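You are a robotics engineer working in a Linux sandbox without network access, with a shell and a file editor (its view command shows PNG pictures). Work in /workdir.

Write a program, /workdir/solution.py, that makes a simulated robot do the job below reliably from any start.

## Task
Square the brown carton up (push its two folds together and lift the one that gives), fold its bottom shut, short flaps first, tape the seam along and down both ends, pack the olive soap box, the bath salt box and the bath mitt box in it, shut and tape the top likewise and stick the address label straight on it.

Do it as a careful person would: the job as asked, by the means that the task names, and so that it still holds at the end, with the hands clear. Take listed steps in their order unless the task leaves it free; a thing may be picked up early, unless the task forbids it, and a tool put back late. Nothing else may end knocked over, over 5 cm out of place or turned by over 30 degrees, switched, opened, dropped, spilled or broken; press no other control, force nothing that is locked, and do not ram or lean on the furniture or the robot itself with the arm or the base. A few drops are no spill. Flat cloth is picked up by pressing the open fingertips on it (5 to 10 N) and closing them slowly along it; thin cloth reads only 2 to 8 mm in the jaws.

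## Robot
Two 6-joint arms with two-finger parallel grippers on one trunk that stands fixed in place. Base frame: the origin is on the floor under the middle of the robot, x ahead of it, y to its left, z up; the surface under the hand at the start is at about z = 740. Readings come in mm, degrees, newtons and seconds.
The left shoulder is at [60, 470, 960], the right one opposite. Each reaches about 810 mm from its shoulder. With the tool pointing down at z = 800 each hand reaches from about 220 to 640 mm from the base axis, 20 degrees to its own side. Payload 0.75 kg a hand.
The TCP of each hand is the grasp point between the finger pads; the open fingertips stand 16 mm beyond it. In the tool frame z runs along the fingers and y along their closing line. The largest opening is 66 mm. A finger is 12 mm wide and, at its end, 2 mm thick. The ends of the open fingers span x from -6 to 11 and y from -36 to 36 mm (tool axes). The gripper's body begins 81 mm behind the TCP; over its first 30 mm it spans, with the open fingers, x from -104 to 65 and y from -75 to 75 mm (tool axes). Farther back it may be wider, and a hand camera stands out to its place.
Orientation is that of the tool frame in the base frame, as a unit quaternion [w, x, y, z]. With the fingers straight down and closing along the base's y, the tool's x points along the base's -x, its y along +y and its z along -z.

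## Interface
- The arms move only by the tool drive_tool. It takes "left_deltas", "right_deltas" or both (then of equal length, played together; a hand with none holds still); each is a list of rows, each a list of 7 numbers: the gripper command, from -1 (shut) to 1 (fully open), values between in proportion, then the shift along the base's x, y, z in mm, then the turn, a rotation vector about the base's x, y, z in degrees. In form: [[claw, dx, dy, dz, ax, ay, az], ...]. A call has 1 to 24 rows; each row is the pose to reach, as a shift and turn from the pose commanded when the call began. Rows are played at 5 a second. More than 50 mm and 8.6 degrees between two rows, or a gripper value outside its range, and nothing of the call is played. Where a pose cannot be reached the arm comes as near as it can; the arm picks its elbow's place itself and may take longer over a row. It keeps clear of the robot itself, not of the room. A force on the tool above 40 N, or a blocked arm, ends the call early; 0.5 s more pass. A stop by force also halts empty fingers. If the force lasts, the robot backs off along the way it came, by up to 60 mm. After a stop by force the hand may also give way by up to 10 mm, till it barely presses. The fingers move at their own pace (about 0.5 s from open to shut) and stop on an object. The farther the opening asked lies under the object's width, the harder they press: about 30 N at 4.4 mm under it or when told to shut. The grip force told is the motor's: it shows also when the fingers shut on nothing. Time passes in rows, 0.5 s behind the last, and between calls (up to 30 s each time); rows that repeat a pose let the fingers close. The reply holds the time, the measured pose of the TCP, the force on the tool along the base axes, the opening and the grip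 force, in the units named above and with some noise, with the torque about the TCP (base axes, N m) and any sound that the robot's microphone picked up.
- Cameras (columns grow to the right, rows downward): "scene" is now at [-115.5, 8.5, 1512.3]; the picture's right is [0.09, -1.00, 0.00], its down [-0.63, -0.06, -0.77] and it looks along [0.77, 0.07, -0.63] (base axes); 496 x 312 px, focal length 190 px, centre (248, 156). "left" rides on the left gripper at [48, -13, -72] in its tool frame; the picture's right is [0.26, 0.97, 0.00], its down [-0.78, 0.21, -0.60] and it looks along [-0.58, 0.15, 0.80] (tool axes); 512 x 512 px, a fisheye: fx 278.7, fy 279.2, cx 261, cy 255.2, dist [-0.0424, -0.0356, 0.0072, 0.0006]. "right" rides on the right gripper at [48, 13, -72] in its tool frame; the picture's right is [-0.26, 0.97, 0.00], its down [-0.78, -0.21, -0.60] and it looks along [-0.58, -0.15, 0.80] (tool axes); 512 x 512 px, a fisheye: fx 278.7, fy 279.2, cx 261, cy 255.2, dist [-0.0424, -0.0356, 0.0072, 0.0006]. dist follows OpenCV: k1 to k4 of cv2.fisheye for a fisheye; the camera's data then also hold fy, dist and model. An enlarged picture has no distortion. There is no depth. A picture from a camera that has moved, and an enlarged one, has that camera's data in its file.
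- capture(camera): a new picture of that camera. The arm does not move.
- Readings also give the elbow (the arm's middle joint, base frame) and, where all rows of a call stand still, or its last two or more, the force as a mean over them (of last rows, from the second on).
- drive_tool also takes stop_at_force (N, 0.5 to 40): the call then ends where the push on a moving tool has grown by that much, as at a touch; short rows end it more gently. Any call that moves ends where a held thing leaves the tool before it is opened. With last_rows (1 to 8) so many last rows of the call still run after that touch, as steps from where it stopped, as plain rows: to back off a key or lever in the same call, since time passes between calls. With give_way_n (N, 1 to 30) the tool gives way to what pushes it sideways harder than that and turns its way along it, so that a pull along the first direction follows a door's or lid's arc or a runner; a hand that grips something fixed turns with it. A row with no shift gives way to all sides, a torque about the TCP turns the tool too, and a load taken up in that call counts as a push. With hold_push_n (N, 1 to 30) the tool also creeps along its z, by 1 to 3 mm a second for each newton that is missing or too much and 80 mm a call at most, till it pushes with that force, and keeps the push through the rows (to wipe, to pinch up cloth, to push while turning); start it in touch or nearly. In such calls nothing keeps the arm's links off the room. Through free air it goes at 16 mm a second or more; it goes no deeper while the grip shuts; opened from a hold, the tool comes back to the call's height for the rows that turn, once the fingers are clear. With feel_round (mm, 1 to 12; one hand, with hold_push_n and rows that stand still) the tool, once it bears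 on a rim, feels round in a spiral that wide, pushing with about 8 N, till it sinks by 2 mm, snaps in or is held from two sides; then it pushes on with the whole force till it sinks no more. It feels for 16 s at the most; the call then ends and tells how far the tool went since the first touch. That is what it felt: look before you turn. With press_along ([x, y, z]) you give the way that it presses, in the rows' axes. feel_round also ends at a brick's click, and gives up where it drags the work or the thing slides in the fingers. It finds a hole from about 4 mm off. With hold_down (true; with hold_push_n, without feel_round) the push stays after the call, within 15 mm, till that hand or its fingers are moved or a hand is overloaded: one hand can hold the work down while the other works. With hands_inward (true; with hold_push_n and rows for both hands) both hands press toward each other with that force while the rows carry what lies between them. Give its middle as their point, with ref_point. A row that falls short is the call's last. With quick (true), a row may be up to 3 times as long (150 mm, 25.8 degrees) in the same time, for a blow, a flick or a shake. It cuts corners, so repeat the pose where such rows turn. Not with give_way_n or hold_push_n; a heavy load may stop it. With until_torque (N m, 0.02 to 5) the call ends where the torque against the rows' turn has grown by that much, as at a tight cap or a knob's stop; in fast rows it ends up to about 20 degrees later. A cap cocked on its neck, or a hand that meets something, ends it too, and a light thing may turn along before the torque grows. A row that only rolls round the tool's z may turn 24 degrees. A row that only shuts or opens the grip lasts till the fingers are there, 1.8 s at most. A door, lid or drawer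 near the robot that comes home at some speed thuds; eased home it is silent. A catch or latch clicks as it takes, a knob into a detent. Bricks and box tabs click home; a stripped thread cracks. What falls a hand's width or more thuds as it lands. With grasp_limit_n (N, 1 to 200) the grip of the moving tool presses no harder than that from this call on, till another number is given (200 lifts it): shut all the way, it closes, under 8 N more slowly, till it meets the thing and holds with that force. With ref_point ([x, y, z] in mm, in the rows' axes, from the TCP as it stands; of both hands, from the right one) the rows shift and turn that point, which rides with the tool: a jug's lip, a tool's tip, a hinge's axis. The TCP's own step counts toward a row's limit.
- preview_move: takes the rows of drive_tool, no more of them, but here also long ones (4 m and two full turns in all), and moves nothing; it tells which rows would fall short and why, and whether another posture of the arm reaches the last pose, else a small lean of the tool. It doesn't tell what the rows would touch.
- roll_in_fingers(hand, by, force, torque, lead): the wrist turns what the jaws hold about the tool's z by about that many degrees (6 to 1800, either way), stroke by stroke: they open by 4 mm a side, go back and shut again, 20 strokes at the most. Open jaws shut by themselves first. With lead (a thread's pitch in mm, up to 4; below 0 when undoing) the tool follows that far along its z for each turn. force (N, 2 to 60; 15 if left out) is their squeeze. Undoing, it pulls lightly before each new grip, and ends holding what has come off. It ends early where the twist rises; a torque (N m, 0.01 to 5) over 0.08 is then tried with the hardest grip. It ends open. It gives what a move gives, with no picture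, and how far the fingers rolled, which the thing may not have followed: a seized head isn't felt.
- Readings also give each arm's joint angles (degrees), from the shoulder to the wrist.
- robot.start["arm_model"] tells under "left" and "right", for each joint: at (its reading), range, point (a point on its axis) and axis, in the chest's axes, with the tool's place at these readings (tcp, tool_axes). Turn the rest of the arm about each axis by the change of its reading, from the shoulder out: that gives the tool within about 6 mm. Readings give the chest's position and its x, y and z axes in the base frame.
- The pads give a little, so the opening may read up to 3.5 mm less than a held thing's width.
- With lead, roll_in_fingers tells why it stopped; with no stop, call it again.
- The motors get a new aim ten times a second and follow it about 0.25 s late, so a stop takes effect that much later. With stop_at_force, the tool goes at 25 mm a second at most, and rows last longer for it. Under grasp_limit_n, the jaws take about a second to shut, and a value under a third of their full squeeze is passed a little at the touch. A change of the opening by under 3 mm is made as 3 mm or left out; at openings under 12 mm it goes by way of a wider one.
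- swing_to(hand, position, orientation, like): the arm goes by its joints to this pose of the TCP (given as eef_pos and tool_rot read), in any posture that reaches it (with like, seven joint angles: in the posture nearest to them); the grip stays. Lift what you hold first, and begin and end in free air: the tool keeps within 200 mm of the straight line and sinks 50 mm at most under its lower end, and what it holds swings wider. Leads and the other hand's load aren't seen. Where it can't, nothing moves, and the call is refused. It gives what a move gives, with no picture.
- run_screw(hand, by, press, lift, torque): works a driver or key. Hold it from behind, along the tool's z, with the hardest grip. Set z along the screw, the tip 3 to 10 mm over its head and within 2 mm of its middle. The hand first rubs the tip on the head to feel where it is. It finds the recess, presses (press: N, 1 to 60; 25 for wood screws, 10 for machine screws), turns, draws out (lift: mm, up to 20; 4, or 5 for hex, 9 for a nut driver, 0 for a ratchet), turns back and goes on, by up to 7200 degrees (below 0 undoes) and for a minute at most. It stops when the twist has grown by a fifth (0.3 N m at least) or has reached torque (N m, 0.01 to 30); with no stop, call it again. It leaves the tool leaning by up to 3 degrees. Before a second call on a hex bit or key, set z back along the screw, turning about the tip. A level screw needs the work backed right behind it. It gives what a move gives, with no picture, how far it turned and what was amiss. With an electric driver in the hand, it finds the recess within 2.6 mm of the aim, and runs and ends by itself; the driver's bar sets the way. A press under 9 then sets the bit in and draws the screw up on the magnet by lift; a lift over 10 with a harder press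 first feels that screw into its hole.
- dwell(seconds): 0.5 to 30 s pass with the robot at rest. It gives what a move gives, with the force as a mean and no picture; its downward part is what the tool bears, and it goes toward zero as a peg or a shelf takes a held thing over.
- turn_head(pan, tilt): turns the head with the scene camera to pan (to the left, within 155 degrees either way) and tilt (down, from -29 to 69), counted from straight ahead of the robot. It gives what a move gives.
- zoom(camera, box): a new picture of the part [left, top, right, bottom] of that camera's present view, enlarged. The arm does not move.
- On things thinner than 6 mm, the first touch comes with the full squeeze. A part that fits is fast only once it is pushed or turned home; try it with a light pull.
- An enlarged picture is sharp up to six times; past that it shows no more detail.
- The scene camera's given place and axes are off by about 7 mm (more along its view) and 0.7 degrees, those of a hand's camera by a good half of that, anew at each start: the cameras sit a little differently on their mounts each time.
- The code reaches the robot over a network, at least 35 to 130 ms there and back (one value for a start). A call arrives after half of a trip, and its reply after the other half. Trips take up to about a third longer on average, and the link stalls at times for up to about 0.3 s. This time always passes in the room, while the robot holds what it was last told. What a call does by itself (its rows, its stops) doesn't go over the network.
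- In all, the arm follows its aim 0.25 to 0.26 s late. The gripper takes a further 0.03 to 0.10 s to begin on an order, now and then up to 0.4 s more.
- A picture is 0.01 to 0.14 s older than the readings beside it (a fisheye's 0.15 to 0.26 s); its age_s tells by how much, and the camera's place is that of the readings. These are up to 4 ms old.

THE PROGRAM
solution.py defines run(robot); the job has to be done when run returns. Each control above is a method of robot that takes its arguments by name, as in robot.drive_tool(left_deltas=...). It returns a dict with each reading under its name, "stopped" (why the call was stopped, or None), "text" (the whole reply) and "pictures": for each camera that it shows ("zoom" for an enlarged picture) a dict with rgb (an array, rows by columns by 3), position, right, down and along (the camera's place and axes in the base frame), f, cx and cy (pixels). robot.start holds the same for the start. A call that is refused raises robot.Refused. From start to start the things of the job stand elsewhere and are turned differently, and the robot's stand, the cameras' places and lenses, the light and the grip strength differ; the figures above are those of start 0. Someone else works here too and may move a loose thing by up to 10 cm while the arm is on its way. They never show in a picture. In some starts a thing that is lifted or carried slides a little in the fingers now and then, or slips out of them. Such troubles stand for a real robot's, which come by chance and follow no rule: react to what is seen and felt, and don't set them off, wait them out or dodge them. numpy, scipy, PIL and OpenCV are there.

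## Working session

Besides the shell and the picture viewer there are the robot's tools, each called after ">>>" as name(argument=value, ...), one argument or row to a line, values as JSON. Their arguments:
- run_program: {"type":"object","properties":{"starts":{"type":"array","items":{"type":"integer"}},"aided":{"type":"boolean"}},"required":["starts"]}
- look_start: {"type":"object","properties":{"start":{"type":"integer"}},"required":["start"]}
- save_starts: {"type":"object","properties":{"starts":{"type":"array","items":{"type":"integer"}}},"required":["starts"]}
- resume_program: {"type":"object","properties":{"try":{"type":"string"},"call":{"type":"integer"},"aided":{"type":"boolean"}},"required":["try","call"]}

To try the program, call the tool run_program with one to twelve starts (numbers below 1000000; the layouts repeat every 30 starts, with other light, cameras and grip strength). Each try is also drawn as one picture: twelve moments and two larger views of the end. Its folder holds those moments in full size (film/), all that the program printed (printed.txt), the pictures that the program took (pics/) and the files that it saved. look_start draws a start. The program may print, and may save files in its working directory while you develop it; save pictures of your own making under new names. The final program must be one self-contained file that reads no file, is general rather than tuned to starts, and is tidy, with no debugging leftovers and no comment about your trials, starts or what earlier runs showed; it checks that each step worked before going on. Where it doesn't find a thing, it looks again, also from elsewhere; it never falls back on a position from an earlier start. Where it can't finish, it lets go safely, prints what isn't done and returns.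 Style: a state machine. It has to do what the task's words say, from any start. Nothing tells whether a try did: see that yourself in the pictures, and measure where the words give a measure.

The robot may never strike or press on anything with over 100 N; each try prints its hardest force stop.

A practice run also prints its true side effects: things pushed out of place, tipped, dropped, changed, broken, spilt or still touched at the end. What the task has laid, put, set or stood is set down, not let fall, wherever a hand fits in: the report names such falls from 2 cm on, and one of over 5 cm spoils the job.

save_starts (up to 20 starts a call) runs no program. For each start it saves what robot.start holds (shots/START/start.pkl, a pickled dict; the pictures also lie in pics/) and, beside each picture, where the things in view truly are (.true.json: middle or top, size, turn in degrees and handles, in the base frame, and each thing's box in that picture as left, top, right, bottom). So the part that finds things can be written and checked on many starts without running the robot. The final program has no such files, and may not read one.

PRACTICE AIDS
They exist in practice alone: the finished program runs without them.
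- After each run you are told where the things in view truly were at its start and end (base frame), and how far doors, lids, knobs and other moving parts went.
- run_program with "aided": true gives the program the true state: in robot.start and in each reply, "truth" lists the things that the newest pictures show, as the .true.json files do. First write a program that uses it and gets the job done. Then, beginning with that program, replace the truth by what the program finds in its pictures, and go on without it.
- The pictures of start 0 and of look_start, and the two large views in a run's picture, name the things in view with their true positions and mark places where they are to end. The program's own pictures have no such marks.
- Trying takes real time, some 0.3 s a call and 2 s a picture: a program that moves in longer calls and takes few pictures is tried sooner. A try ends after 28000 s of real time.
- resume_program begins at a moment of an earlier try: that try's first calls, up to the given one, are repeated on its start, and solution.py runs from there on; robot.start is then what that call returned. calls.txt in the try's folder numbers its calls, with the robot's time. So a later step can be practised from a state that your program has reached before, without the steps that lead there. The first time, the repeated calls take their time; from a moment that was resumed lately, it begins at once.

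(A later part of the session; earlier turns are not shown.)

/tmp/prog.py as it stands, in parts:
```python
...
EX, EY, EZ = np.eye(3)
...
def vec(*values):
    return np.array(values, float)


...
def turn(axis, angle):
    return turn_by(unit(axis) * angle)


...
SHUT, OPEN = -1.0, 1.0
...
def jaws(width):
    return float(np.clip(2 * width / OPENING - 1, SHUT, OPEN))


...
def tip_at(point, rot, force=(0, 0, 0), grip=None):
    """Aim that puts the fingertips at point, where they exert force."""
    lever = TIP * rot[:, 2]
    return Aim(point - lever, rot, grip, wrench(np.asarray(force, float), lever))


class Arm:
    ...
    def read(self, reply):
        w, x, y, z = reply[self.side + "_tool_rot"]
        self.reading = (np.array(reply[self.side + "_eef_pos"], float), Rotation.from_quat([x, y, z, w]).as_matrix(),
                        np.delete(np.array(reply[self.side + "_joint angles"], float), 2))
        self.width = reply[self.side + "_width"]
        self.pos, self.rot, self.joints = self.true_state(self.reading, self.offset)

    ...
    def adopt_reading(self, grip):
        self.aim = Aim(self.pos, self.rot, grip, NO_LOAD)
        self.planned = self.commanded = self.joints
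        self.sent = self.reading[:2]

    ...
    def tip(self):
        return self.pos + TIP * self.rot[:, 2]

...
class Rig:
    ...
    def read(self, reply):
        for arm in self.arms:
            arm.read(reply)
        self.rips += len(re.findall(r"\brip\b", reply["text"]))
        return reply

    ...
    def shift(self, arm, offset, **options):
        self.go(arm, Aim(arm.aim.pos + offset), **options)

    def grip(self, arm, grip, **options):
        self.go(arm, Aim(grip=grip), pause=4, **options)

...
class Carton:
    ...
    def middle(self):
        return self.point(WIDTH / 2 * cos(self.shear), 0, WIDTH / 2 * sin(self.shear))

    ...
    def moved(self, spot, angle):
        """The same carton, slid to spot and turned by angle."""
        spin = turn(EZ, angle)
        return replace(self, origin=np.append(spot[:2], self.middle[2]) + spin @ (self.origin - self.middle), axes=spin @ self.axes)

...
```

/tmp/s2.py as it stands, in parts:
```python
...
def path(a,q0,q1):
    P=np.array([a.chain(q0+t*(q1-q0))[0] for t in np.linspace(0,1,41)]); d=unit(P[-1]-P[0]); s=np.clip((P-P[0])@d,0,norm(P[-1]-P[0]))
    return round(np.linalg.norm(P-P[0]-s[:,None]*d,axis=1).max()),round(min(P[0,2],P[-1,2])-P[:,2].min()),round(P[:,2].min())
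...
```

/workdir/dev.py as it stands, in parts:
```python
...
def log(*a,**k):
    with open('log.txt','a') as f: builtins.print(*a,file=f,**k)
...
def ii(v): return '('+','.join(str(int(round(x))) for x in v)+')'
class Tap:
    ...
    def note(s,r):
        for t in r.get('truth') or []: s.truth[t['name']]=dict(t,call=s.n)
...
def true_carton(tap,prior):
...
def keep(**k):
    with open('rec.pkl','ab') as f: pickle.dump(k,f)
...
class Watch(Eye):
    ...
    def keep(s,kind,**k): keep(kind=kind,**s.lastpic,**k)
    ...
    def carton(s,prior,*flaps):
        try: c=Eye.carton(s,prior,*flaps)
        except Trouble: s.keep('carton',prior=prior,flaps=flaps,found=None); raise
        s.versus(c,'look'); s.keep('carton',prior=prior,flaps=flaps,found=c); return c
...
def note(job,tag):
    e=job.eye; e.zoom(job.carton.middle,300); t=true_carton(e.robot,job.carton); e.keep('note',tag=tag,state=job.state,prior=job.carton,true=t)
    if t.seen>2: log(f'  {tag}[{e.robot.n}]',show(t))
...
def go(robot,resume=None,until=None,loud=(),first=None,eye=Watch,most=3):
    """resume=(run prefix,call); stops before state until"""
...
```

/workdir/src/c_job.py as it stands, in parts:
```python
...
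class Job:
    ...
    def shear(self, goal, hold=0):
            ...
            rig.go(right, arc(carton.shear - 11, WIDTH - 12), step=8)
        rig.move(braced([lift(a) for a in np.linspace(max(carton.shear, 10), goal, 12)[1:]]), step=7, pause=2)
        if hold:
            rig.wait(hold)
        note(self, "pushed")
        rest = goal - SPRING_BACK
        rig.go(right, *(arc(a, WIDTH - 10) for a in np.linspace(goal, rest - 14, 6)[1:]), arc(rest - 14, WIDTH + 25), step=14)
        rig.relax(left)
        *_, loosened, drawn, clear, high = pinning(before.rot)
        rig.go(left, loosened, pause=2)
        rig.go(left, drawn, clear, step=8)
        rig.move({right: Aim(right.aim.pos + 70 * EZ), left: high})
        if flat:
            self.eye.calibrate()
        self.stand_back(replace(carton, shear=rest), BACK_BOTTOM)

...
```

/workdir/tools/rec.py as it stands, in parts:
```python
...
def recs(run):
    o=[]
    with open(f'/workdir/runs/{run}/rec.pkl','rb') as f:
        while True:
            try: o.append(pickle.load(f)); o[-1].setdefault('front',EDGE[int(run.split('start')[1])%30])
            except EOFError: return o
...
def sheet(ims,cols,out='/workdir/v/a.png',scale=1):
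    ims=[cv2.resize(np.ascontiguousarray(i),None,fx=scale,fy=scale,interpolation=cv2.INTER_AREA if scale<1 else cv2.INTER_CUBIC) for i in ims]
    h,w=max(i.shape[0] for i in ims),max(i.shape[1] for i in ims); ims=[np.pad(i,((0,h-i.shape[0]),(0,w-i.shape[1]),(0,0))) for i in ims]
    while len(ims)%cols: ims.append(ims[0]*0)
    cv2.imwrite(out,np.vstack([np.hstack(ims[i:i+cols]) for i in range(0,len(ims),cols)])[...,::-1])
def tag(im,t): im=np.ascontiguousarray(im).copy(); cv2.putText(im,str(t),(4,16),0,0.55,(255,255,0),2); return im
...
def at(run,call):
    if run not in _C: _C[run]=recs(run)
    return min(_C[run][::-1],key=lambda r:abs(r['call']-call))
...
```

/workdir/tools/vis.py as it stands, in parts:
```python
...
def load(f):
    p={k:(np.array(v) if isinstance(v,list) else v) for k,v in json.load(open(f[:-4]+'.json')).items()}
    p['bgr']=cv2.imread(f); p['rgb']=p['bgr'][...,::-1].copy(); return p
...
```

```bash
cd /workdir; cat tools/rec.py; cat dev.py
```

```text
"""rec.py: load records of a run"""
import sys,pickle,glob; sys.path.insert(0,'/workdir')
from dev import *
import builtins; print=builtins.print
def recs(run):
    o=[]
    with open(f'/workdir/runs/{run}/rec.pkl','rb') as f:
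        while True:
            try: o.append(pickle.load(f)); o[-1].setdefault('front',EDGE[int(run.split('start')[1])%30])
            except EOFError: return o
def pic(r): return Picture(r['camera'].corrected(r['error']),r['rgb'],r['col'],r.get('front',100))
def sheet(ims,cols,out='/workdir/v/a.png',scale=1):
    ims=[cv2.resize(np.ascontiguousarray(i),None,fx=scale,fy=scale,interpolation=cv2.INTER_AREA if scale<1 else cv2.INTER_CUBIC) for i in ims]
    h,w=max(i.shape[0] for i in ims),max(i.shape[1] for i in ims); ims=[np.pad(i,((0,h-i.shape[0]),(0,w-i.shape[1]),(0,0))) for i in ims]
    while len(ims)%cols: ims.append(ims[0]*0)
    cv2.imwrite(out,np.vstack([np.hstack(ims[i:i+cols]) for i in range(0,len(ims),cols)])[...,::-1])
def tag(im,t): im=np.ascontiguousarray(im).copy(); cv2.putText(im,str(t),(4,16),0,0.55,(255,255,0),2); return im
def draw(im,cam,faces,col=(0,255,0)):
    for f in faces: cv2.polylines(im,[np.round(16*cam.project(f)).astype(np.int32)],True,col,1,cv2.LINE_AA,4)
    return im
_C={}
def at(run,call):
    if run not in _C: _C[run]=recs(run)
    return min(_C[run][::-1],key=lambda r:abs(r['call']-call))
def shots(run,*pairs,cols=3,scale=0.9,crop=(slice(None),slice(None))): sheet([tag(at(f'{run}_start{s}',c)['rgb'][crop],f'{s}@{c}') for s,c in pairs],cols,scale=scale)
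def files(run,*nums,cols=4,scale=0.66,crop=(slice(None),slice(None))):
    ims=[]
    for n in nums:
        s,n=n if isinstance(n,tuple) else ('',n)
        ims.append(tag(cv2.imread(glob.glob(f'/workdir/runs/{run}{s}/pics/{n:03d}_*.png')[0])[...,::-1][crop],f'{s} {n}'))
    sheet(ims,cols,scale=scale)
"""dev harness: builds the program from src/, logs, saves the job at each state, resumes"""
import sys,os,glob,pickle,types,builtins,traceback,re,json
import numpy as np
np.set_printoptions(precision=1,suppress=True,linewidth=200)
def source(): return ''.join(open(f).read() for f in sorted(glob.glob('/workdir/src/[a-z]_*.py')))
if not os.path.exists('/tmp/prog.py') or open('/tmp/prog.py').read()!=source(): open('/tmp/prog.py','w').write(source())
M=types.ModuleType('prog'); sys.modules['prog']=M
exec(compile(source(),'/tmp/prog.py','exec'),M.__dict__)
from prog import *
def log(*a,**k):
    with open('log.txt','a') as f: builtins.print(*a,file=f,**k)
M.print=lambda *a:log(*(('!!',) if len(a)==1 and not a[0].startswith(' ') else ()),*a)
def ii(v): return '('+','.join(str(int(round(x))) for x in v)+')'
class Tap:
    live=None
    def __init__(s,robot): Tap.live=robot; s.n=0; s.truth={}; s.loud=False; s.rig=None; s.note(robot.start)
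    @property
    def start(s): return Tap.live.start
    @property
    def Refused(s): return Tap.live.Refused
    def note(s,r):
        for t in r.get('truth') or []: s.truth[t['name']]=dict(t,call=s.n)
    def __getattr__(s,name):
        if name.startswith('__'): raise AttributeError(name)
        def f(**k):
            r=getattr(Tap.live,name)(**k); s.n+=1; s.note(r); s.last={k:v for k,v in r.items() if k.endswith("force")}
            x=' | '.join(l[:200] for l in r['text'].split('\n') if l and not l.startswith(('stops so far','time_s','left_','right_','chest','head pan','left joints allow','right joints allow')))
            if name in('drive_tool','swing_to','dwell') and (s.loud or x):
                o=f'[{s.n}] {name[:5]}'
                for a in s.rig.arms:
                    if a.side+'_deltas' in k or k.get('hand')==a.side:
                        p=np.array(r[a.side+'_eef_pos']); o+=f" {a.side[0].upper()} p{ii(p)} e{np.round(p-a.aim.pos,1)} F{ii(r[a.side+'_force'])} w{r[a.side+'_width']:.1f}"
                log(o,x)
            return r
        return f
NAMES={FRONT:'front',RIGHT_WALL:'right',BACK:'back',LEFT_WALL:'left'}
def true_carton(tap,prior):
    T={k[13:]:t for k,t in tap.truth.items() if k.startswith('brown carton') and t['call']==tap.n}
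    c=replace(prior,flaps=dict(prior.flaps))
    for w in ('left wall','right wall'):
        if w in T: c.shear=T[w]['now']
    if 'back wall' in T: c.shear=180-T['back wall']['now']
    obs=[]
    for w,n in NAMES.items():
        k=n+' wall' if w else ''
        if k in T: obs.append((w,None,np.array(T[k]['centre'],float)))
        for e,m in ((BOTTOM,'bottom'),(TOP,'top')):
            t=T.get(f'{n} {m} flap')
            if t: c.flaps[w,e]=t['now']; obs.append((w,e,np.array(t['centre'],float)))
    def mk(x): return replace(c,origin=prior.origin+x[:3],axes=turn_by(x[3:])@prior.axes)
    def res(x):
        d=mk(x); o=[x*1e-3]
        for w,e,p in obs:
            if e is None: m,a,n=d.wall_frame(w); o.append(m+n*CARD/2-p)
            else: h,a,out,n=d.flap_frame((w,e)); o.append(h+out*FLAP/2+n*CARD/2-p)
        return np.concatenate(o)
    r=least_squares(res,np.zeros(6),loss='soft_l1',f_scale=1.5); d=mk(r.x); d.err=np.abs(r.fun).max(); d.seen=len(obs); return d
def show(c): return f"mid{ii(c.middle)} u{bearing(c.axes[:,0]):.0f} uz={np.degrees(np.arcsin(c.axes[2,0])):.0f} vz={np.degrees(np.arcsin(np.clip(c.axes[2,1],-1,1))):.0f} th={c.shear:.0f} B{ii([c.flaps[w,BOTTOM] for w in range(4)])} T{ii([c.flaps[w,TOP] for w in range(4)])}"
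REC=[]
def keep(**k):
    with open('rec.pkl','ab') as f: pickle.dump(k,f)
def cur(tap,name):
    t=tap.truth.get(name); return t if t and t['call']==tap.n else None
class Watch(Eye):
    """the real eye, compared with the truth where there is one"""
    def zoom(s,point,half):
        c,rgb=Eye.zoom(s,point,half); s.lastpic=dict(call=s.robot.n,camera=c,rgb=rgb,error=s.error,col=s.table_colour,front=s.front,truth=[t for t in s.robot.truth.values() if t['call']==s.robot.n]); return c,rgb
    def keep(s,kind,**k): keep(kind=kind,**s.lastpic,**k)
    def __getstate__(s): return {k:v for k,v in s.__dict__.items() if k!='lastpic'}
    def calibrate(s):
        r=Eye.calibrate(s); log('  calib',r,s.error,*[a.offset for a in s.rig.arms],[round(a.true_state(rd,a.offset)[0][2]+16*a.true_state(rd,a.offset)[1][2,2]-z,1) for a,rd,z in s.touches]); return r
    def versus(s,c,tag):
        t=true_carton(s.robot,c); f=cur(s.robot,'brown carton'); o=''
        if t.seen>2: o=f" ERR{ii(c.middle-t.middle)} yaw{wrap(bearing(c.axes[:,0])-bearing(t.axes[:,0])):.0f} th{c.shear-t.shear:.0f} {({k:round(c.flaps[k]-t.flaps[k]) for k in c.flaps if abs(c.flaps[k]-t.flaps[k])>6}) or ''}"
        elif f: o=f" err{ii(c.point(0,0,-CARD/2)-f['centre'])} yaw{wrap(bearing(c.axes[:,0])-f['yaw'],180):.0f} tilt{f['tilt']}"
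        log(f'  {tag}[{s.robot.n}]',show(c),o); return t
    def likeliest(s,guesses,*flaps):
        try: c=Eye.likeliest(s,guesses,*flaps)
        except Trouble: s.keep('carton',prior=guesses[0],flaps=flaps,found=None); raise
        s.versus(c,'wide'); s.keep('wide',found=c,guesses=guesses); return c
    def carton(s,prior,*flaps):
        try: c=Eye.carton(s,prior,*flaps)
        except Trouble: s.keep('carton',prior=prior,flaps=flaps,found=None); raise
        s.versus(c,'look'); s.keep('carton',prior=prior,flaps=flaps,found=c); return c
    def glimpse(s,prior,*flaps):
        c=Eye.glimpse(s,prior,*flaps); s.versus(c,'glim' if c is not prior else 'BLIND'); s.keep('glimpse',prior=prior,flaps=flaps,found=c); return c
    def nearest(s,prior,*flaps):
        r=Eye.nearest(s,prior,*flaps)
        if sys._getframe(1).f_code.co_name=='confirm_carton': s.versus(r[0],'conf'); s.keep('confirm',prior=prior,found=r[0])
        return r
    def is_taped(s,*a): r=Eye.is_taped(s,*a); s.keep('tape',args=a,found=r); return r
    def off(s,name,pos,yaw,found):
        t=cur(s.robot,name); s.keep(name,found=found)
        log(f'  {name[-8:]}[{s.robot.n}]',ii(pos[:2]),round(yaw),t and f"err{ii((pos-t['centre'])[:2])} {wrap(yaw-t['yaw'],180):.0f}"); return found
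    def gun(s): g=Eye.gun(s); return s.off('red tape gun',g.origin,bearing(g.axes[:,0]),g)
    def box(s,k): b=Eye.box(s,k); return s.off(k.name,b.top,b.yaw,b)
    def label(s,**k): l=Eye.label(s,**k); return s.off('address label',l.middle,bearing(l.along)-90,l)
    def stuck_label(s,p): l=Eye.stuck_label(s,p); return s.off('address label',l.middle,bearing(l.along)-90,l)
    def lane(s,p): l=Eye.lane(s,p); log('  lane',l.front,l.back,l.pin); return l
def note(job,tag):
    e=job.eye; e.zoom(job.carton.middle,300); t=true_carton(e.robot,job.carton); e.keep('note',tag=tag,state=job.state,prior=job.carton,true=t)
    if t.seen>2: log(f'  {tag}[{e.robot.n}]',show(t))
def note_gun(job):
    g,a,e=job.gun,job.right,job.eye; G=a.rot@g.hand_rot.T; o=a.pos-G@g.hand_pos
    e.zoom(o+G@vec(60,-20,0),250); t=cur(e.robot,'red tape gun'); e.keep('held gun',state=job.state,origin=o,axes=G,gun=replace(g),pos=a.pos,rot=a.rot,carton=job.carton)
    top,run,across=job.seam; d=o+G@ROLLER-top+103.5*run
    log(f"  roller[{e.robot.n}] u,w,z",ii([d@run,d@across,d[2]]),f'lean {np.degrees(np.arcsin(-G[:,0]@run)):.0f} rips {job.rig.rips}',t and f"true-believed in gun axes{ii(G.T@(vec(*t['centre'])-o))} tilt {t.get('tilt')} w{a.width:.1f}")
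def note_box(job,box):
    e=job.eye; e.zoom(job.carton.middle+40*EZ,200); t=cur(e.robot,box.name); top,run,across=job.seam; e.keep('packed',box=box,carton=job.carton)
    if t: d=vec(*t['centre'])-job.carton.middle; log(f'  box[{e.robot.n}] slot,w',ii([-d@run,d@across]),t['foot_top_z'],'yaw',round(wrap(t['yaw']-bearing(across),180)),'tilt',t['tilt'])
def note_label(job):
    a,e=job.right,job.eye; e.zoom(a.tip+30*a.rot[:,2] if a.pos[1]>-600 or a.pos[2]<1000 else job.carton.middle+50*EZ,180); t=cur(e.robot,'address label'); e.keep('held label',state=job.state,pos=a.pos,rot=a.rot,carton=job.carton)
    p=job.label_place()
    if t: log(f'  label[{e.robot.n}]',ii(t['centre']),'yaw',t['yaw'],'tilt',t['tilt'],t['foot_top_z'],'tip',ii(a.tip),'w',a.width,'place',ii(p.middle),round(bearing(p.along)-90))
M.note,M.note_gun,M.note_box,M.note_label=note,note_gun,note_box,note_label
EDGE={0:242,1:320,2:262,3:248,4:244,5:220,6:230,7:250,8:320,9:236,10:256,11:238,12:228,13:250,14:210,15:220,16:250,17:294,18:252,19:260,20:264,21:240,22:220,23:254,24:292,25:302,26:308,27:294,28:246,29:224}
def things(n): return {t['name']:t for t in json.load(open(f'/workdir/shots/{n}/all.json'))}
def layout(gun): return min(range(30),key=lambda n:norm(vec(*things(n)['red tape gun']['centre'])-gun))
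def go(robot,resume=None,until=None,loud=(),first=None,eye=Watch,most=3):
    """resume=(run prefix,call); stops before state until"""
    if resume:
        Tap.live=robot; job=pickle.load(open(f'/workdir/runs/{resume[0]}/state{resume[1]}.pkl','rb')); tap=job.rig.robot
        if first: job.state=first
    else:
        saves={}; tap=Tap(robot); job=Job(tap); job.eye=eye(job.rig); tap.rig=job.rig
    while True:
        pickle.dump(job,open(f'state{tap.n}.pkl','wb')); log(f'== {job.state} @{tap.n}')
        if job.state is None or job.state==until or (job.state=='recover' and sum(n for k,n in job.tries.items() if k[0]=='recover')>=most): break
        tap.loud=job.state in loud or loud=='all'
        try: job.step()
        except Exception as e:
            log('!!',repr(e),[f'{f.name}:{f.lineno}' for f in traceback.extract_tb(e.__traceback__)][2:]); break
    if job.state is None and job.end==TOP:
        try: far_wall(job)
        except Exception as e: log('  far wall',repr(e))
    return job
def far_wall(job):
    top,run,across=job.seam; a=job.right
    aim,=choose(a,([Aim(top-(SEAM/2+d)*run+h*EZ-s*across,tool(bearing(run)+az,tilt),OPEN)] for d,h,s in((70,50,0),(50,50,30),(40,60,50)) for az in(0,-30,-50) for tilt in(0,10,20)),easy=50)
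    job.hover(a,aim,60); job.rig.go(a,aim,pause=2); p=job.rig.robot.capture(camera='right')['pictures']['right']; keep(kind='far',call=job.rig.robot.n,rgb=p['rgb']); job.rig.shift(a,50*EZ); job.park(a)
def why(arm,aims,near=None,beside=None):
    lo,hi=M.JOINT_LOW,M.JOINT_HIGH; M.JOINT_LOW,M.JOINT_HIGH=lo-999,hi+999; last=arm.aim
    for a in aims:
        last=a.after(last); q=arm.solve(last.pos,last.rot,near); near=q if q is not None else near
        log('  ',arm.side[0],ii(last.pos),None if q is None else ii(q),f'gap {trunk_gap(last):.0f}',q is not None and f'{trunk_gap(arm.as_read(q)):.0f}',q is not None and beside and [(round(hand_gap(last,o)),round(hand_gap(arm.as_read(q),beside[0].as_read(beside[0].solve(o.pos,o.rot))))) for o in beside[1]])
    M.JOINT_LOW,M.JOINT_HIGH=lo,hi
M.why=why
```

```bash
cd /workdir; cat > /tmp/far.py <<'E'
import sys; sys.path.insert(0,'/workdir/tools')
from rec import *
ims=[]
for s in (595219,199203,692404,607626,108281,318433):
    for r in recs(f'085_start{s}'):
        if r['kind']=='far': ims.append(tag(r['rgb'],s))
sheet(ims,3,scale=0.8)
E
python3 /tmp/far.py; cat tools/seg.sh; tools/seg.sh 085_start809200 130 215
```

```text
#!/bin/bash
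# seg.sh RUN_startS from to : log between two calls
awk -v a=$2 -v b=$3 '/^== /{n=substr($3,2)+0; f=(n>=a&&n<b)} f' /workdir/runs/$1/log.txt | sed -E 's/ uz=-?0 vz=-?90//; s/ T\((-?0,){3}-?0\)//; s/ B\(90,90,90,90\)//; s/([0-9]\.[0-9])[0-9]{3,}/\1/g; s/drive //' | awk '/^  glimpse/{printf "%s", "  e" $2; next} /^==/{printf "%s%s:", $2,$3; next} {print}' | cut -c1-${W:-150}
make_room@151:  conf[154] mid(492,129,780) u-110 uz=0 vz=0 th=31 B(0,0,-36,0)  ERR(6,3,1) yaw-0 th1 
  carried[158] mid(460,35,792) u-90 uz=-0 vz=-0 th=43 B(0,0,-36,0)
  look[164] mid(466,45,777) u-90 uz=0 vz=0 th=29 B(0,0,-36,0)  err(8,4,0) yaw0 tilt0
make_room@164:square@164:  pin 358 0
  conf[167] mid(466,44,777) u-90 uz=0 vz=0 th=29 B(0,0,-36,0)  ERR(8,2,-2) yaw-0 th-1 
[176] R p(463,-158,817) e[ 17.  -31.4  22. ] F(4,2,0) w0.0 stopped in row 5 (right hand): the force on the tool passed its limit at 40 N (the readings
  pushed[181] mid(458,159,793) u-89 uz=-0 vz=-0 th=135 B(0,0,-36,0)
!! square: the carton is not to be seen
recover@199:review_squaring@200:!! review squaring: the carton is not to be seen
recover@212:review_squaring@213:!! review squaring: the carton is not to be seen
```

View /workdir/v/a.png

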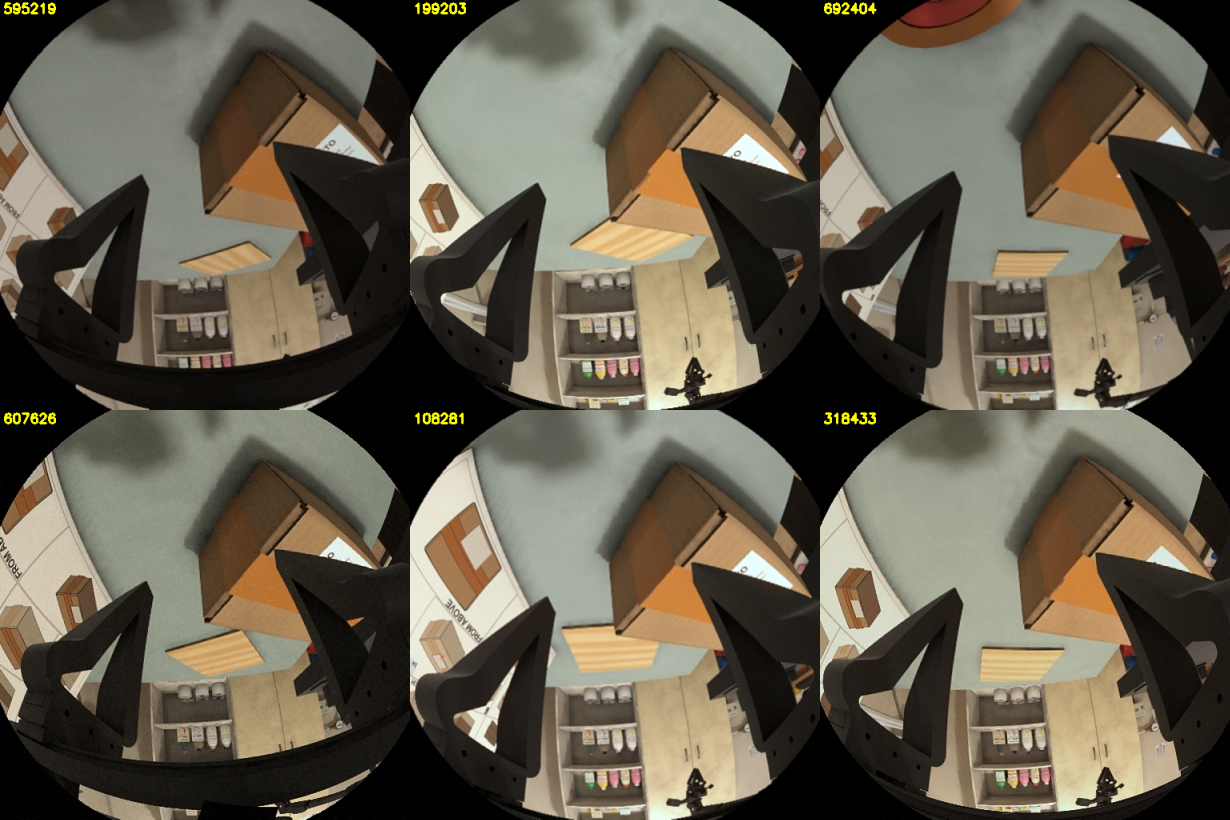

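```bash
cd /workdir; cat > /tmp/far.py <<'E'
import sys; sys.path.insert(0,'/workdir/tools')
from rec import *
ims=[]
for s in (595219,199203,692404,607626,108281,318433):
    for r in recs(f'085_start{s}'):
        if r['kind']=='far': ims.append(tag(np.clip(r['rgb'][50:290,230:420]*1.7,0,255).astype(np.uint8),s))
sheet(ims,6,scale=1.15)
E
python3 /tmp/far.py; grep -n "" runs/085_start809200/calls.txt | sed -n 165,186p | cut -c1-200; ls runs/085_start809200/film | head -20
```

```text
165:165 246.4 s swing_to
166:166 247.8 s drive_tool
167:167 247.8 s zoom
168:168 248.9 s drive_tool
169:169 249.9 s drive_tool
170:170 250.9 s drive_tool
171:171 251.8 s drive_tool
172:172 252.8 s drive_tool
173:173 254.4 s drive_tool
174:174 256.5 s swing_to
175:175 257.9 s drive_tool
176:176 259.3 s drive_tool
177:177 261.9 s drive_tool
178:178 267.4 s drive_tool
179:179 272.7 s drive_tool
180:180 301.3 s dwell
181:181 301.4 s zoom
182:182 305.6 s drive_tool
183:183 307.2 s drive_tool
184:184 308.4 s drive_tool
185:185 310.0 s drive_tool
186:186 312.1 s drive_tool
00_0s.png
01_36s.png
02_66s.png
03_101s.png
04_144s.png
05_185s.png
06_256s.png
07_321s.png
08_341s.png
09_363s.png
10_371s.png
11_380s.png
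```

View /workdir/v/a.png

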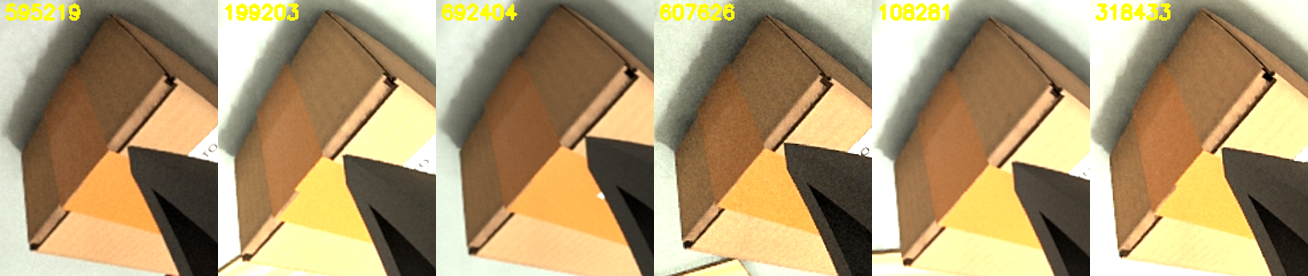

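```bash
cd /workdir; cat > /tmp/a.py <<'E'
import sys; sys.path.insert(0,'/workdir/tools')
from rec import *
import os
R='085_start809200'
ims=[tag(cv2.imread(f'runs/{R}/film/{f}')[...,::-1],f) for f in ('06_256s.png','07_321s.png','08_341s.png')]
ims=[cv2.resize(i,(640,480)) for i in ims]
ims.append(cv2.resize(tag(at(R,181)['rgb'],181),(640,480)))
sheet(ims,2)
E
python3 /tmp/a.py; sed -n 186,200p runs/085_start809200/calls.txt
```

```text
186 312.1 s drive_tool
187 315.1 s swing_to
188 317.5 s swing_to
189 317.6 s zoom
190 318.5 s zoom
191 318.9 s zoom
192 320.6 s turn_head
193 320.7 s capture
194 320.7 s zoom
195 321.1 s zoom
196 322.9 s turn_head
197 323.0 s capture
198 323.1 s zoom
199 323.6 s zoom
200 324.7 s drive_tool
```

View /workdir/v/a.png

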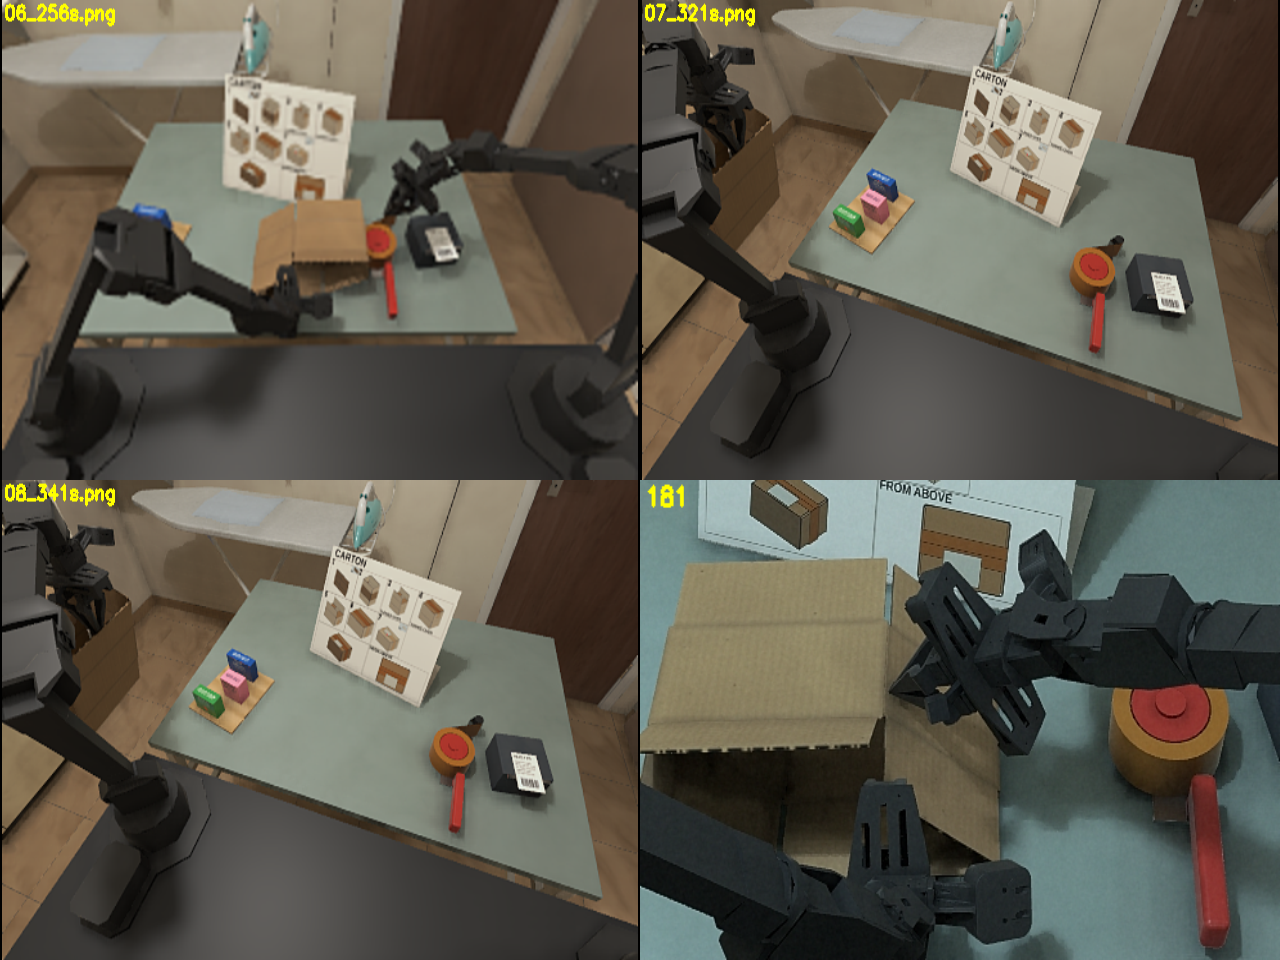

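```bash
cd /workdir; cat > solution.py <<'E'
import sys; sys.path.insert(0,'/workdir')
from dev import *
def run(robot):
    Tap.live=robot; job=pickle.load(open('/workdir/runs/085_start809200/state164.pkl','rb')); tap=job.rig.robot; tap.n=0; tap.loud=True
    rig,left,right=job.rig,job.left,job.right
    rig.read(robot.start)
    for a in rig.arms: a.adopt_reading(SHUT)
    job.carton=replace(job.carton,shear=84).moved(vec(466,100,0),0); v=job.carton.axes[:,1]
    def look(t):
        log(t,ii(left.tip),'w',left.width); note(job,t); p=tap.capture(camera='left')['pictures']['left']; keep(kind='far',call=tap.n,rgb=p['rgb'],tag=t)
    look('start'); spot=left.tip.copy(); rot=left.rot; up=turn(np.cross(EZ,v),7)@rot
    rig.go(left,tip_at(spot+5*EZ,rot,grip=jaws(12)),pause=2); look('loosened')
    rig.go(left,tip_at(spot+5*EZ-16*v,up),step=8); look('drawn')
    rig.go(left,tip_at(spot+22*EZ-24*v,up),step=8); look('clear')
    rig.shift(left,30*EZ); look('up')
    rig.grip(left,OPEN); look('open')
    rig.grip(left,SHUT); look('shut')
E
echo
```

```text
(no output)
```

>>> resume_program(
  try="085_start809200",
  call=183,
  aided=true,
)

```text
start 809200: the program ran to its end; ended at 317 s after 20 calls; force stops 1, the hardest at 40 N; side effects: parcel front bottom is still touched; picture: runs/086_start809200/film.png
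truly, at the start (base frame, mm): brown carton middle [433.0, 193.0, 742.0], turned -76.0 degrees; olive soap box middle [400.0, 567.0, 776.0], turned -103.0 degrees; brown carton inside top [392.0, 183.0, 813.0], turned -76.0 degrees; bath salt box middle [467.0, 511.0, 781.0], turned -103.0 degrees; bath mitt box middle [551.0, 527.0, 779.0], turned -103.0 degrees; address label middle [432.0, -325.0, 815.0], turned -81.0 degrees; brown carton back bottom flap middle [385.0, 37.0, 751.0], turned to 0.0 degrees (shut 90.0, open 0.0); brown carton front bottom flap middle [352.0, 173.0, 742.0], turned to 0.0 degrees (shut 90.0, open 0.0); brown carton left bottom flap middle [348.0, 203.0, 748.0], turned to 0.0 degrees (shut 90.0, open 0.0); brown carton back wall middle [467.0, 57.0, 751.0], turned to 178.0 degrees (shut 90.0, open 0.0); gift board middle [471.0, 530.0, 744.0], turned -103.0 degrees; brown carton left wall middle [426.0, 222.0, 748.0], turned to 2.0 degrees (shut 90.0, open 0.0); red tape gun middle [425.0, -163.0, 769.0], turned -2.0 degrees; brown carton back top flap middle [548.0, 77.0, 751.0], turned to 0.0 degrees (shut 90.0, open 0.0); brown carton left top flap middle [504.0, 241.0, 748.0], turned to 0.0 degrees (shut 90.0, open 0.0); label feeder middle [470.0, -319.0, 777.0], turned -81.0 degrees
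truly, at the end (base frame, mm): brown carton middle [436.0, 88.0, 784.0], turned -90.0 degrees; olive soap box middle [400.0, 567.0, 776.0], turned -103.0 degrees; brown carton inside top [418.0, 93.0, 865.0], turned -90.0 degrees; bath salt box middle [467.0, 511.0, 781.0], turned -103.0 degrees; bath mitt box middle [551.0, 527.0, 779.0], turned -103.0 degrees; address label middle [432.0, -325.0, 815.0], turned -81.0 degrees; brown carton front bottom flap middle [357.0, 89.0, 811.0], turned to 1.7 degrees (shut 90.0, open 0.0); brown carton right wall middle [459.0, -9.0, 858.0], turned to 90.0 degrees (shut 90.0, open 0.0); brown carton right bottom flap middle [383.0, -8.0, 883.0], turned to 0.0 degrees (shut 90.0, open 0.0); brown carton left bottom flap middle [382.0, 195.0, 870.0], turned to 0.0 degrees (shut 90.0, open 0.0); brown carton right top flap middle [535.0, -10.0, 833.0], turned to 0.0 degrees (shut 90.0, open 0.0); brown carton back bottom flap middle [414.0, 99.0, 964.0], turned to -35.9 degrees (shut 90.0, open 0.0); brown carton back wall middle [481.0, 97.0, 920.0], turned to 90.0 degrees (shut 90.0, open 0.0); brown carton left wall middle [458.0, 194.0, 845.0], turned to 90.0 degrees (shut 90.0, open 0.0); red tape gun middle [426.0, -161.0, 769.0], turned -3.0 degrees; brown carton front top flap middle [516.0, 87.0, 758.0], turned to 1.1 degrees (shut 90.0, open 0.0)
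truly, parts that move: brown carton back bottom flap turns from 90 (shut) to 0 (open) degrees: 0 at the start, -77 to 0.5 on the way, -35.9 at the end; brown carton front bottom flap turns from 90 (shut) to 0 (open) degrees: 0 at the start, -0.1 to 1.9 on the way, 1.7 at the end; brown carton left bottom flap turns from 90 (shut) to 0 (open) degrees: 0 at the start, 0 to 0 on the way, 0 at the end; brown carton back wall turns from 90 (shut) to 0 (open) degrees: 178 at the start, 45 to 178 on the way, 90 at the end; brown carton left wall turns from 90 (shut) to 0 (open) degrees: 2 at the start, 2 to 135 on the way, 90 at the end; brown carton back top flap turns from 90 (shut) to 0 (open) degrees: 0 at the start, 0 to 0 on the way, 0 at the end; brown carton left top flap turns from 90 (shut) to 0 (open) degrees: 0 at the start, 0 to 0 on the way, 0 at the end; brown carton right bottom flap turns from 90 (shut) to 0 (open) degrees: 0 at the start, 0 to 0 on the way, 0 at the end
```

```bash
cd /workdir; cut -c1-150 runs/086_start809200/log.txt; cat > /tmp/a.py <<'E'
import sys; sys.path.insert(0,'/workdir/tools')
from rec import *
R=sys.argv[1]
sheet([tag(r['rgb'][100:420,100:420],r['tag']) for r in recs(R) if r['kind']=='far'],4,scale=1.1)
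E
python3 /tmp/a.py 086_start809200
```

```text
start (364,96,750) w 0.0
  start[1] mid(463,104,817) u-90 uz=1 vz=-1 th=92 B(1,0,-36,0) T(0,0,0,0)
[3] drive L p(356,92,779) e[ 3.3 -4.1 13.3] F(1,0,-6) w12.1 
loosened (368,90,770) w 12.1
  loosened[4] mid(466,97,825) u-90 uz=3 vz=-4 th=91 B(1,0,-36,0) T(1,0,0,0)
[6] drive L p(342,89,782) e[ 3.9 -7.6 15.1] F(2,-6,-7) w12.1 
drawn (353,87,772) w 12.1
  drawn[7] mid(450,94,826) u-90 uz=3 vz=-4 th=90 B(2,0,-36,0) T(0,0,0,0)
[9] drive L p(334,87,799) e[ 4.3 -9.2 15.3] F(4,-7,-7) w12.1 
clear (346,85,789) w 12.1
  clear[10] mid(447,93,836) u-90 uz=4 vz=-9 th=90 B(2,0,-36,0) T(0,0,0,0)
[12] drive L p(334,88,828) e[ 3.4 -8.6 13.6] F(2,-4,-6) w12.1 
up (345,86,817) w 12.1
  up[13] mid(452,93,849) u-90 uz=3 vz=-17 th=90 B(2,0,-36,0) T(1,0,0,0)
[15] drive L p(333,88,829) e[ 2.7 -8.4 15.1] F(3,-7,-6) w65.5 
open (344,86,819) w 65.5
  open[16] mid(429,92,841) u-90 uz=3 vz=-12 th=90 B(2,0,-36,0) T(1,0,0,0)
[18] drive L p(333,88,829) e[ 2.9 -8.8 15.4] F(3,-6,1) w0.0 
shut (344,86,819) w 0.0
  shut[19] mid(458,92,852) u-90 uz=4 vz=-18 th=90 B(2,0,-36,0) T(1,0,0,0)
```

View /workdir/v/a.png

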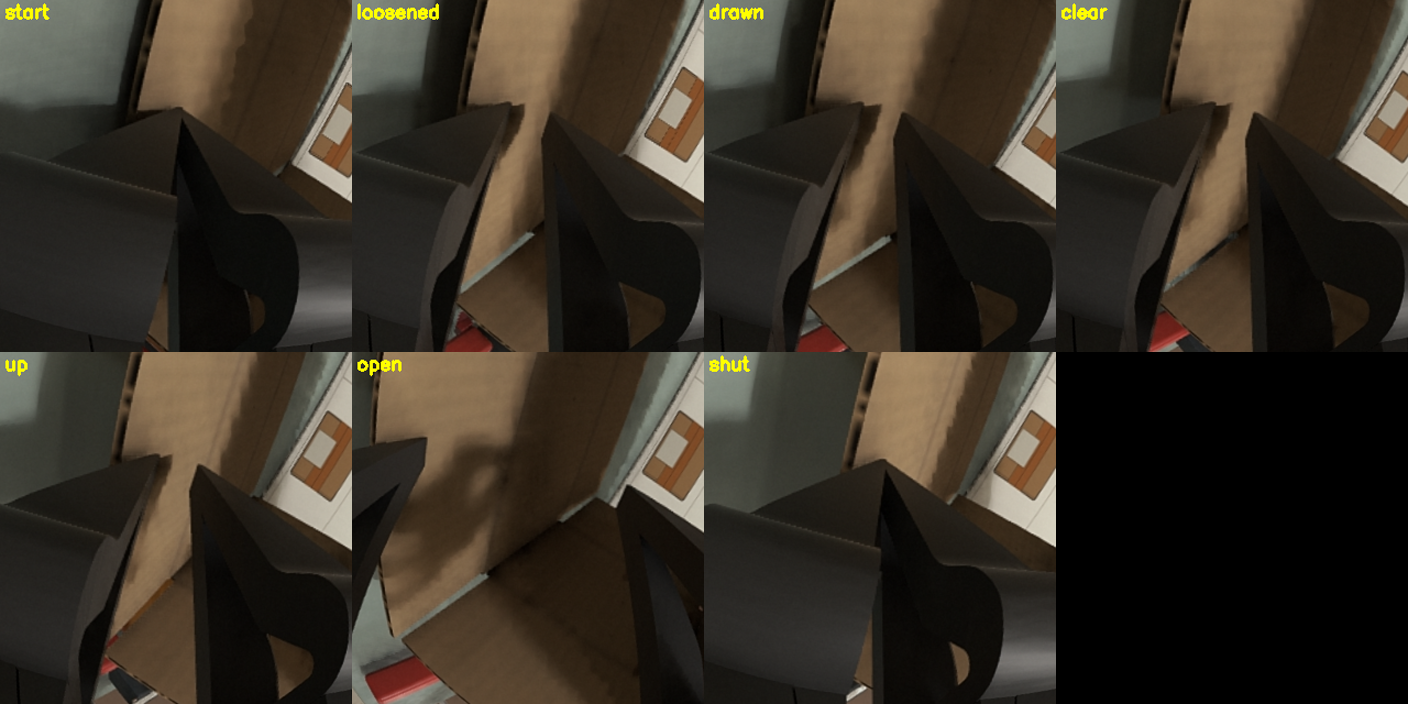

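```bash
cd /workdir; cat > /tmp/exp.py <<'E'
import sys; sys.path.insert(0,'/workdir')
from dev import *
def setup(robot):
    Tap.live=robot; job=pickle.load(open('/workdir/runs/085_start809200/state164.pkl','rb')); tap=job.rig.robot; tap.n=0
    job.rig.read(robot.start); job.carton=replace(job.carton,shear=84).moved(vec(466,100,0),0); return job,tap
def raw(job,grip,d=(0,0,0),r=(0,0,0),n=4,**k):
    d,r=vec(*d),vec(*r); a=job.left
    rows=[[grip,*(d*(i+1)/n).tolist(),*(r*(i+1)/n).tolist()] for i in range(n)]
    job.rig.read(job.rig.robot.drive_tool(left_deltas=rows+rows[-1:],ref_point=(16*a.rot[:,2]).tolist(),**k))
def probe(job,t):
    raw(job,SHUT,(0,0,42)); log(t,ii(job.left.tip)); note(job,t); z=true_carton(job.rig.robot,job.carton).middle[2]; raw(job,SHUT,(0,0,-42)); return z<818
E
cat > solution.py <<'E'
import sys; sys.path.insert(0,'/workdir'); sys.path.insert(0,'/tmp')
from dev import *
E
cat /tmp/exp.py >> solution.py; cat >> solution.py <<'E'
def run(robot):
    job,tap=setup(robot); a=job.left; z=a.rot[:,2].copy(); log(ii(a.tip),a.rot*10,a.joints)
    raw(job,SHUT,(0,0,-12)); log(ii(a.tip),tap.last)
    for name,axis,ang in (('roll+',z,30),('roll-',z,-30),('v+',EX,20),('v-',EX,-20),('roll++',z,60),('roll--',z,-60)):
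        raw(job,SHUT,r=axis*ang,n=9); log(ii(a.tip),tap.last); raw(job,SHUT,(0,0,14)); raw(job,SHUT,(0,0,20)); note(job,name+' lifted'); raw(job,SHUT,r=-axis*ang,n=9); raw(job,SHUT,(0,0,-34))
        if probe(job,name): break
E
```

```text
(no output)
```

>>> resume_program(
  try="085_start809200",
  call=183,
  aided=true,
)

```text
start 809200: the program ran to its end; ended at 322 s after 10 calls; force stops 0; side effects: none; picture: runs/087_start809200/film.png
truly, at the start (base frame, mm): brown carton middle [433.0, 193.0, 742.0], turned -76.0 degrees; olive soap box middle [400.0, 567.0, 776.0], turned -103.0 degrees; brown carton inside top [392.0, 183.0, 813.0], turned -76.0 degrees; bath salt box middle [467.0, 511.0, 781.0], turned -103.0 degrees; bath mitt box middle [551.0, 527.0, 779.0], turned -103.0 degrees; address label middle [432.0, -325.0, 815.0], turned -81.0 degrees; brown carton back bottom flap middle [385.0, 37.0, 751.0], turned to 0.0 degrees (shut 90.0, open 0.0); brown carton front bottom flap middle [352.0, 173.0, 742.0], turned to 0.0 degrees (shut 90.0, open 0.0); brown carton left bottom flap middle [348.0, 203.0, 748.0], turned to 0.0 degrees (shut 90.0, open 0.0); brown carton back wall middle [467.0, 57.0, 751.0], turned to 178.0 degrees (shut 90.0, open 0.0); gift board middle [471.0, 530.0, 744.0], turned -103.0 degrees; brown carton left wall middle [426.0, 222.0, 748.0], turned to 2.0 degrees (shut 90.0, open 0.0); red tape gun middle [425.0, -163.0, 769.0], turned -2.0 degrees; brown carton back top flap middle [548.0, 77.0, 751.0], turned to 0.0 degrees (shut 90.0, open 0.0); brown carton left top flap middle [504.0, 241.0, 748.0], turned to 0.0 degrees (shut 90.0, open 0.0); label feeder middle [470.0, -319.0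, 777.0], turned -81.0 degrees
truly, at the end (base frame, mm): brown carton middle [463.0, 65.0, 742.0], turned -107.0 degrees; brown carton inside top [422.0, 77.0, 813.0], turned -107.0 degrees; bath salt box middle [467.0, 511.0, 781.0], turned -103.0 degrees; bath mitt box middle [551.0, 527.0, 779.0], turned -103.0 degrees; address label middle [432.0, -325.0, 815.0], turned -81.0 degrees; brown carton front bottom flap middle [382.0, 89.0, 742.0], turned to 0.3 degrees (shut 90.0, open 0.0); brown carton right wall middle [432.0, -36.0, 813.0], turned to 86.5 degrees (shut 90.0, open 0.0); brown carton right bottom flap middle [356.0, -13.0, 813.0], turned to 0.0 degrees (shut 90.0, open 0.0); brown carton left bottom flap middle [414.0, 182.0, 814.0], turned to 0.0 degrees (shut 90.0, open 0.0); brown carton right top flap middle [509.0, -59.0, 813.0], turned to 0.0 degrees (shut 90.0, open 0.0); brown carton back wall middle [460.0, 57.0, 885.0], turned to 93.5 degrees (shut 90.0, open 0.0); brown carton back top flap middle [541.0, 33.0, 885.0], turned to 0.0 degrees (shut 90.0, open 0.0); brown carton back bottom flap middle [386.0, 79.0, 906.0], turned to -35.9 degrees (shut 90.0, open 0.0); brown carton left wall middle [491.0, 159.0, 814.0], turned to 86.5 degrees (shut 90.0, open 0.0); red tape gun middle [426.0, -161.0, 769.0], turned -3.0 degrees; brown carton front top flap middle [543.0, 41.0, 743.0], turned to 1.3 degrees (shut 90.0, open 0.0)
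truly, parts that move: brown carton back bottom flap turns from 90 (shut) to 0 (open) degrees: 0 at the start, -35.9 to 0 on the way, -35.9 at the end; brown carton front bottom flap turns from 90 (shut) to 0 (open) degrees: 0 at the start, 0 to 0.8 on the way, 0.3 at the end; brown carton left bottom flap turns from 90 (shut) to 0 (open) degrees: 0 at the start, 0 to 0 on the way, 0 at the end; brown carton back wall turns from 90 (shut) to 0 (open) degrees: 178 at the start, 88 to 178 on the way, 93.5 at the end; brown carton left wall turns from 90 (shut) to 0 (open) degrees: 2 at the start, 2 to 92 on the way, 86.5 at the end; brown carton back top flap turns from 90 (shut) to 0 (open) degrees: 0 at the start, 0 to 0 on the way, 0 at the end; brown carton left top flap turns from 90 (shut) to 0 (open) degrees: 0 at the start, 0 to 0 on the way, 0 at the end; brown carton right bottom flap turns from 90 (shut) to 0 (open) degrees: 0 at the start, 0 to 0 on the way, 0 at the end
```

```bash
cd /workdir; cut -c1-150 runs/087_start809200/log.txt
```

```text
(364,96,750) [[-0.   6.8  7.4]
 [10.   0.1 -0.1]
 [-0.1  7.4 -6.8]] [ 68.8  40.7 106.5 -78.5  44.2  44.7]
(367,93,751) {'left_force': [-2.1, 5.4, 3.4], 'left_finger_force': 15.5, 'right_force': [5.4, 5.5, -3.8], 'right_finger_force': 16.4}
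(369,90,751) {'left_force': [-0.6, 0.4, 1.2], 'left_finger_force': 15.8, 'right_force': [5.6, 5.2, -3.1], 'right_finger_force': 16.1}
  roll+ lifted[5] mid(461,61,813) u-107 uz=-0 vz=-0 th=86 B(0,0,-36,0) T(0,0,0,0)
roll+ (367,90,784)
  roll+[9] mid(461,61,813) u-107 uz=-0 vz=-0 th=86 B(0,0,-36,0) T(0,0,0,0)
```

```bash
cd /workdir; cat > solution.py <<'E'
import sys; sys.path.insert(0,'/workdir'); sys.path.insert(0,'/tmp')
from dev import *
E
cat /tmp/exp.py >> solution.py; cat >> solution.py <<'E'
def run(robot):
    job,tap=setup(robot); a=job.left; z=a.rot[:,2].copy()
    raw(job,SHUT,(0,0,-12)); log(ii(a.tip))
    for name,axis,ang in (('none',EX,0),('v+8',EX,8),('v-8',EX,-8),('v+14',EX,14),('v-14',EX,-14),('v+22',EX,22),('v-22',EX,-22)):
        raw(job,SHUT,r=axis*ang,n=4); log(ii(a.tip)); raw(job,SHUT,(0,0,34)); note(job,name+' lifted'); raw(job,SHUT,r=-axis*ang,n=4); raw(job,SHUT,(0,0,-34))
        if probe(job,name): break
E
```

```text
(no output)
```

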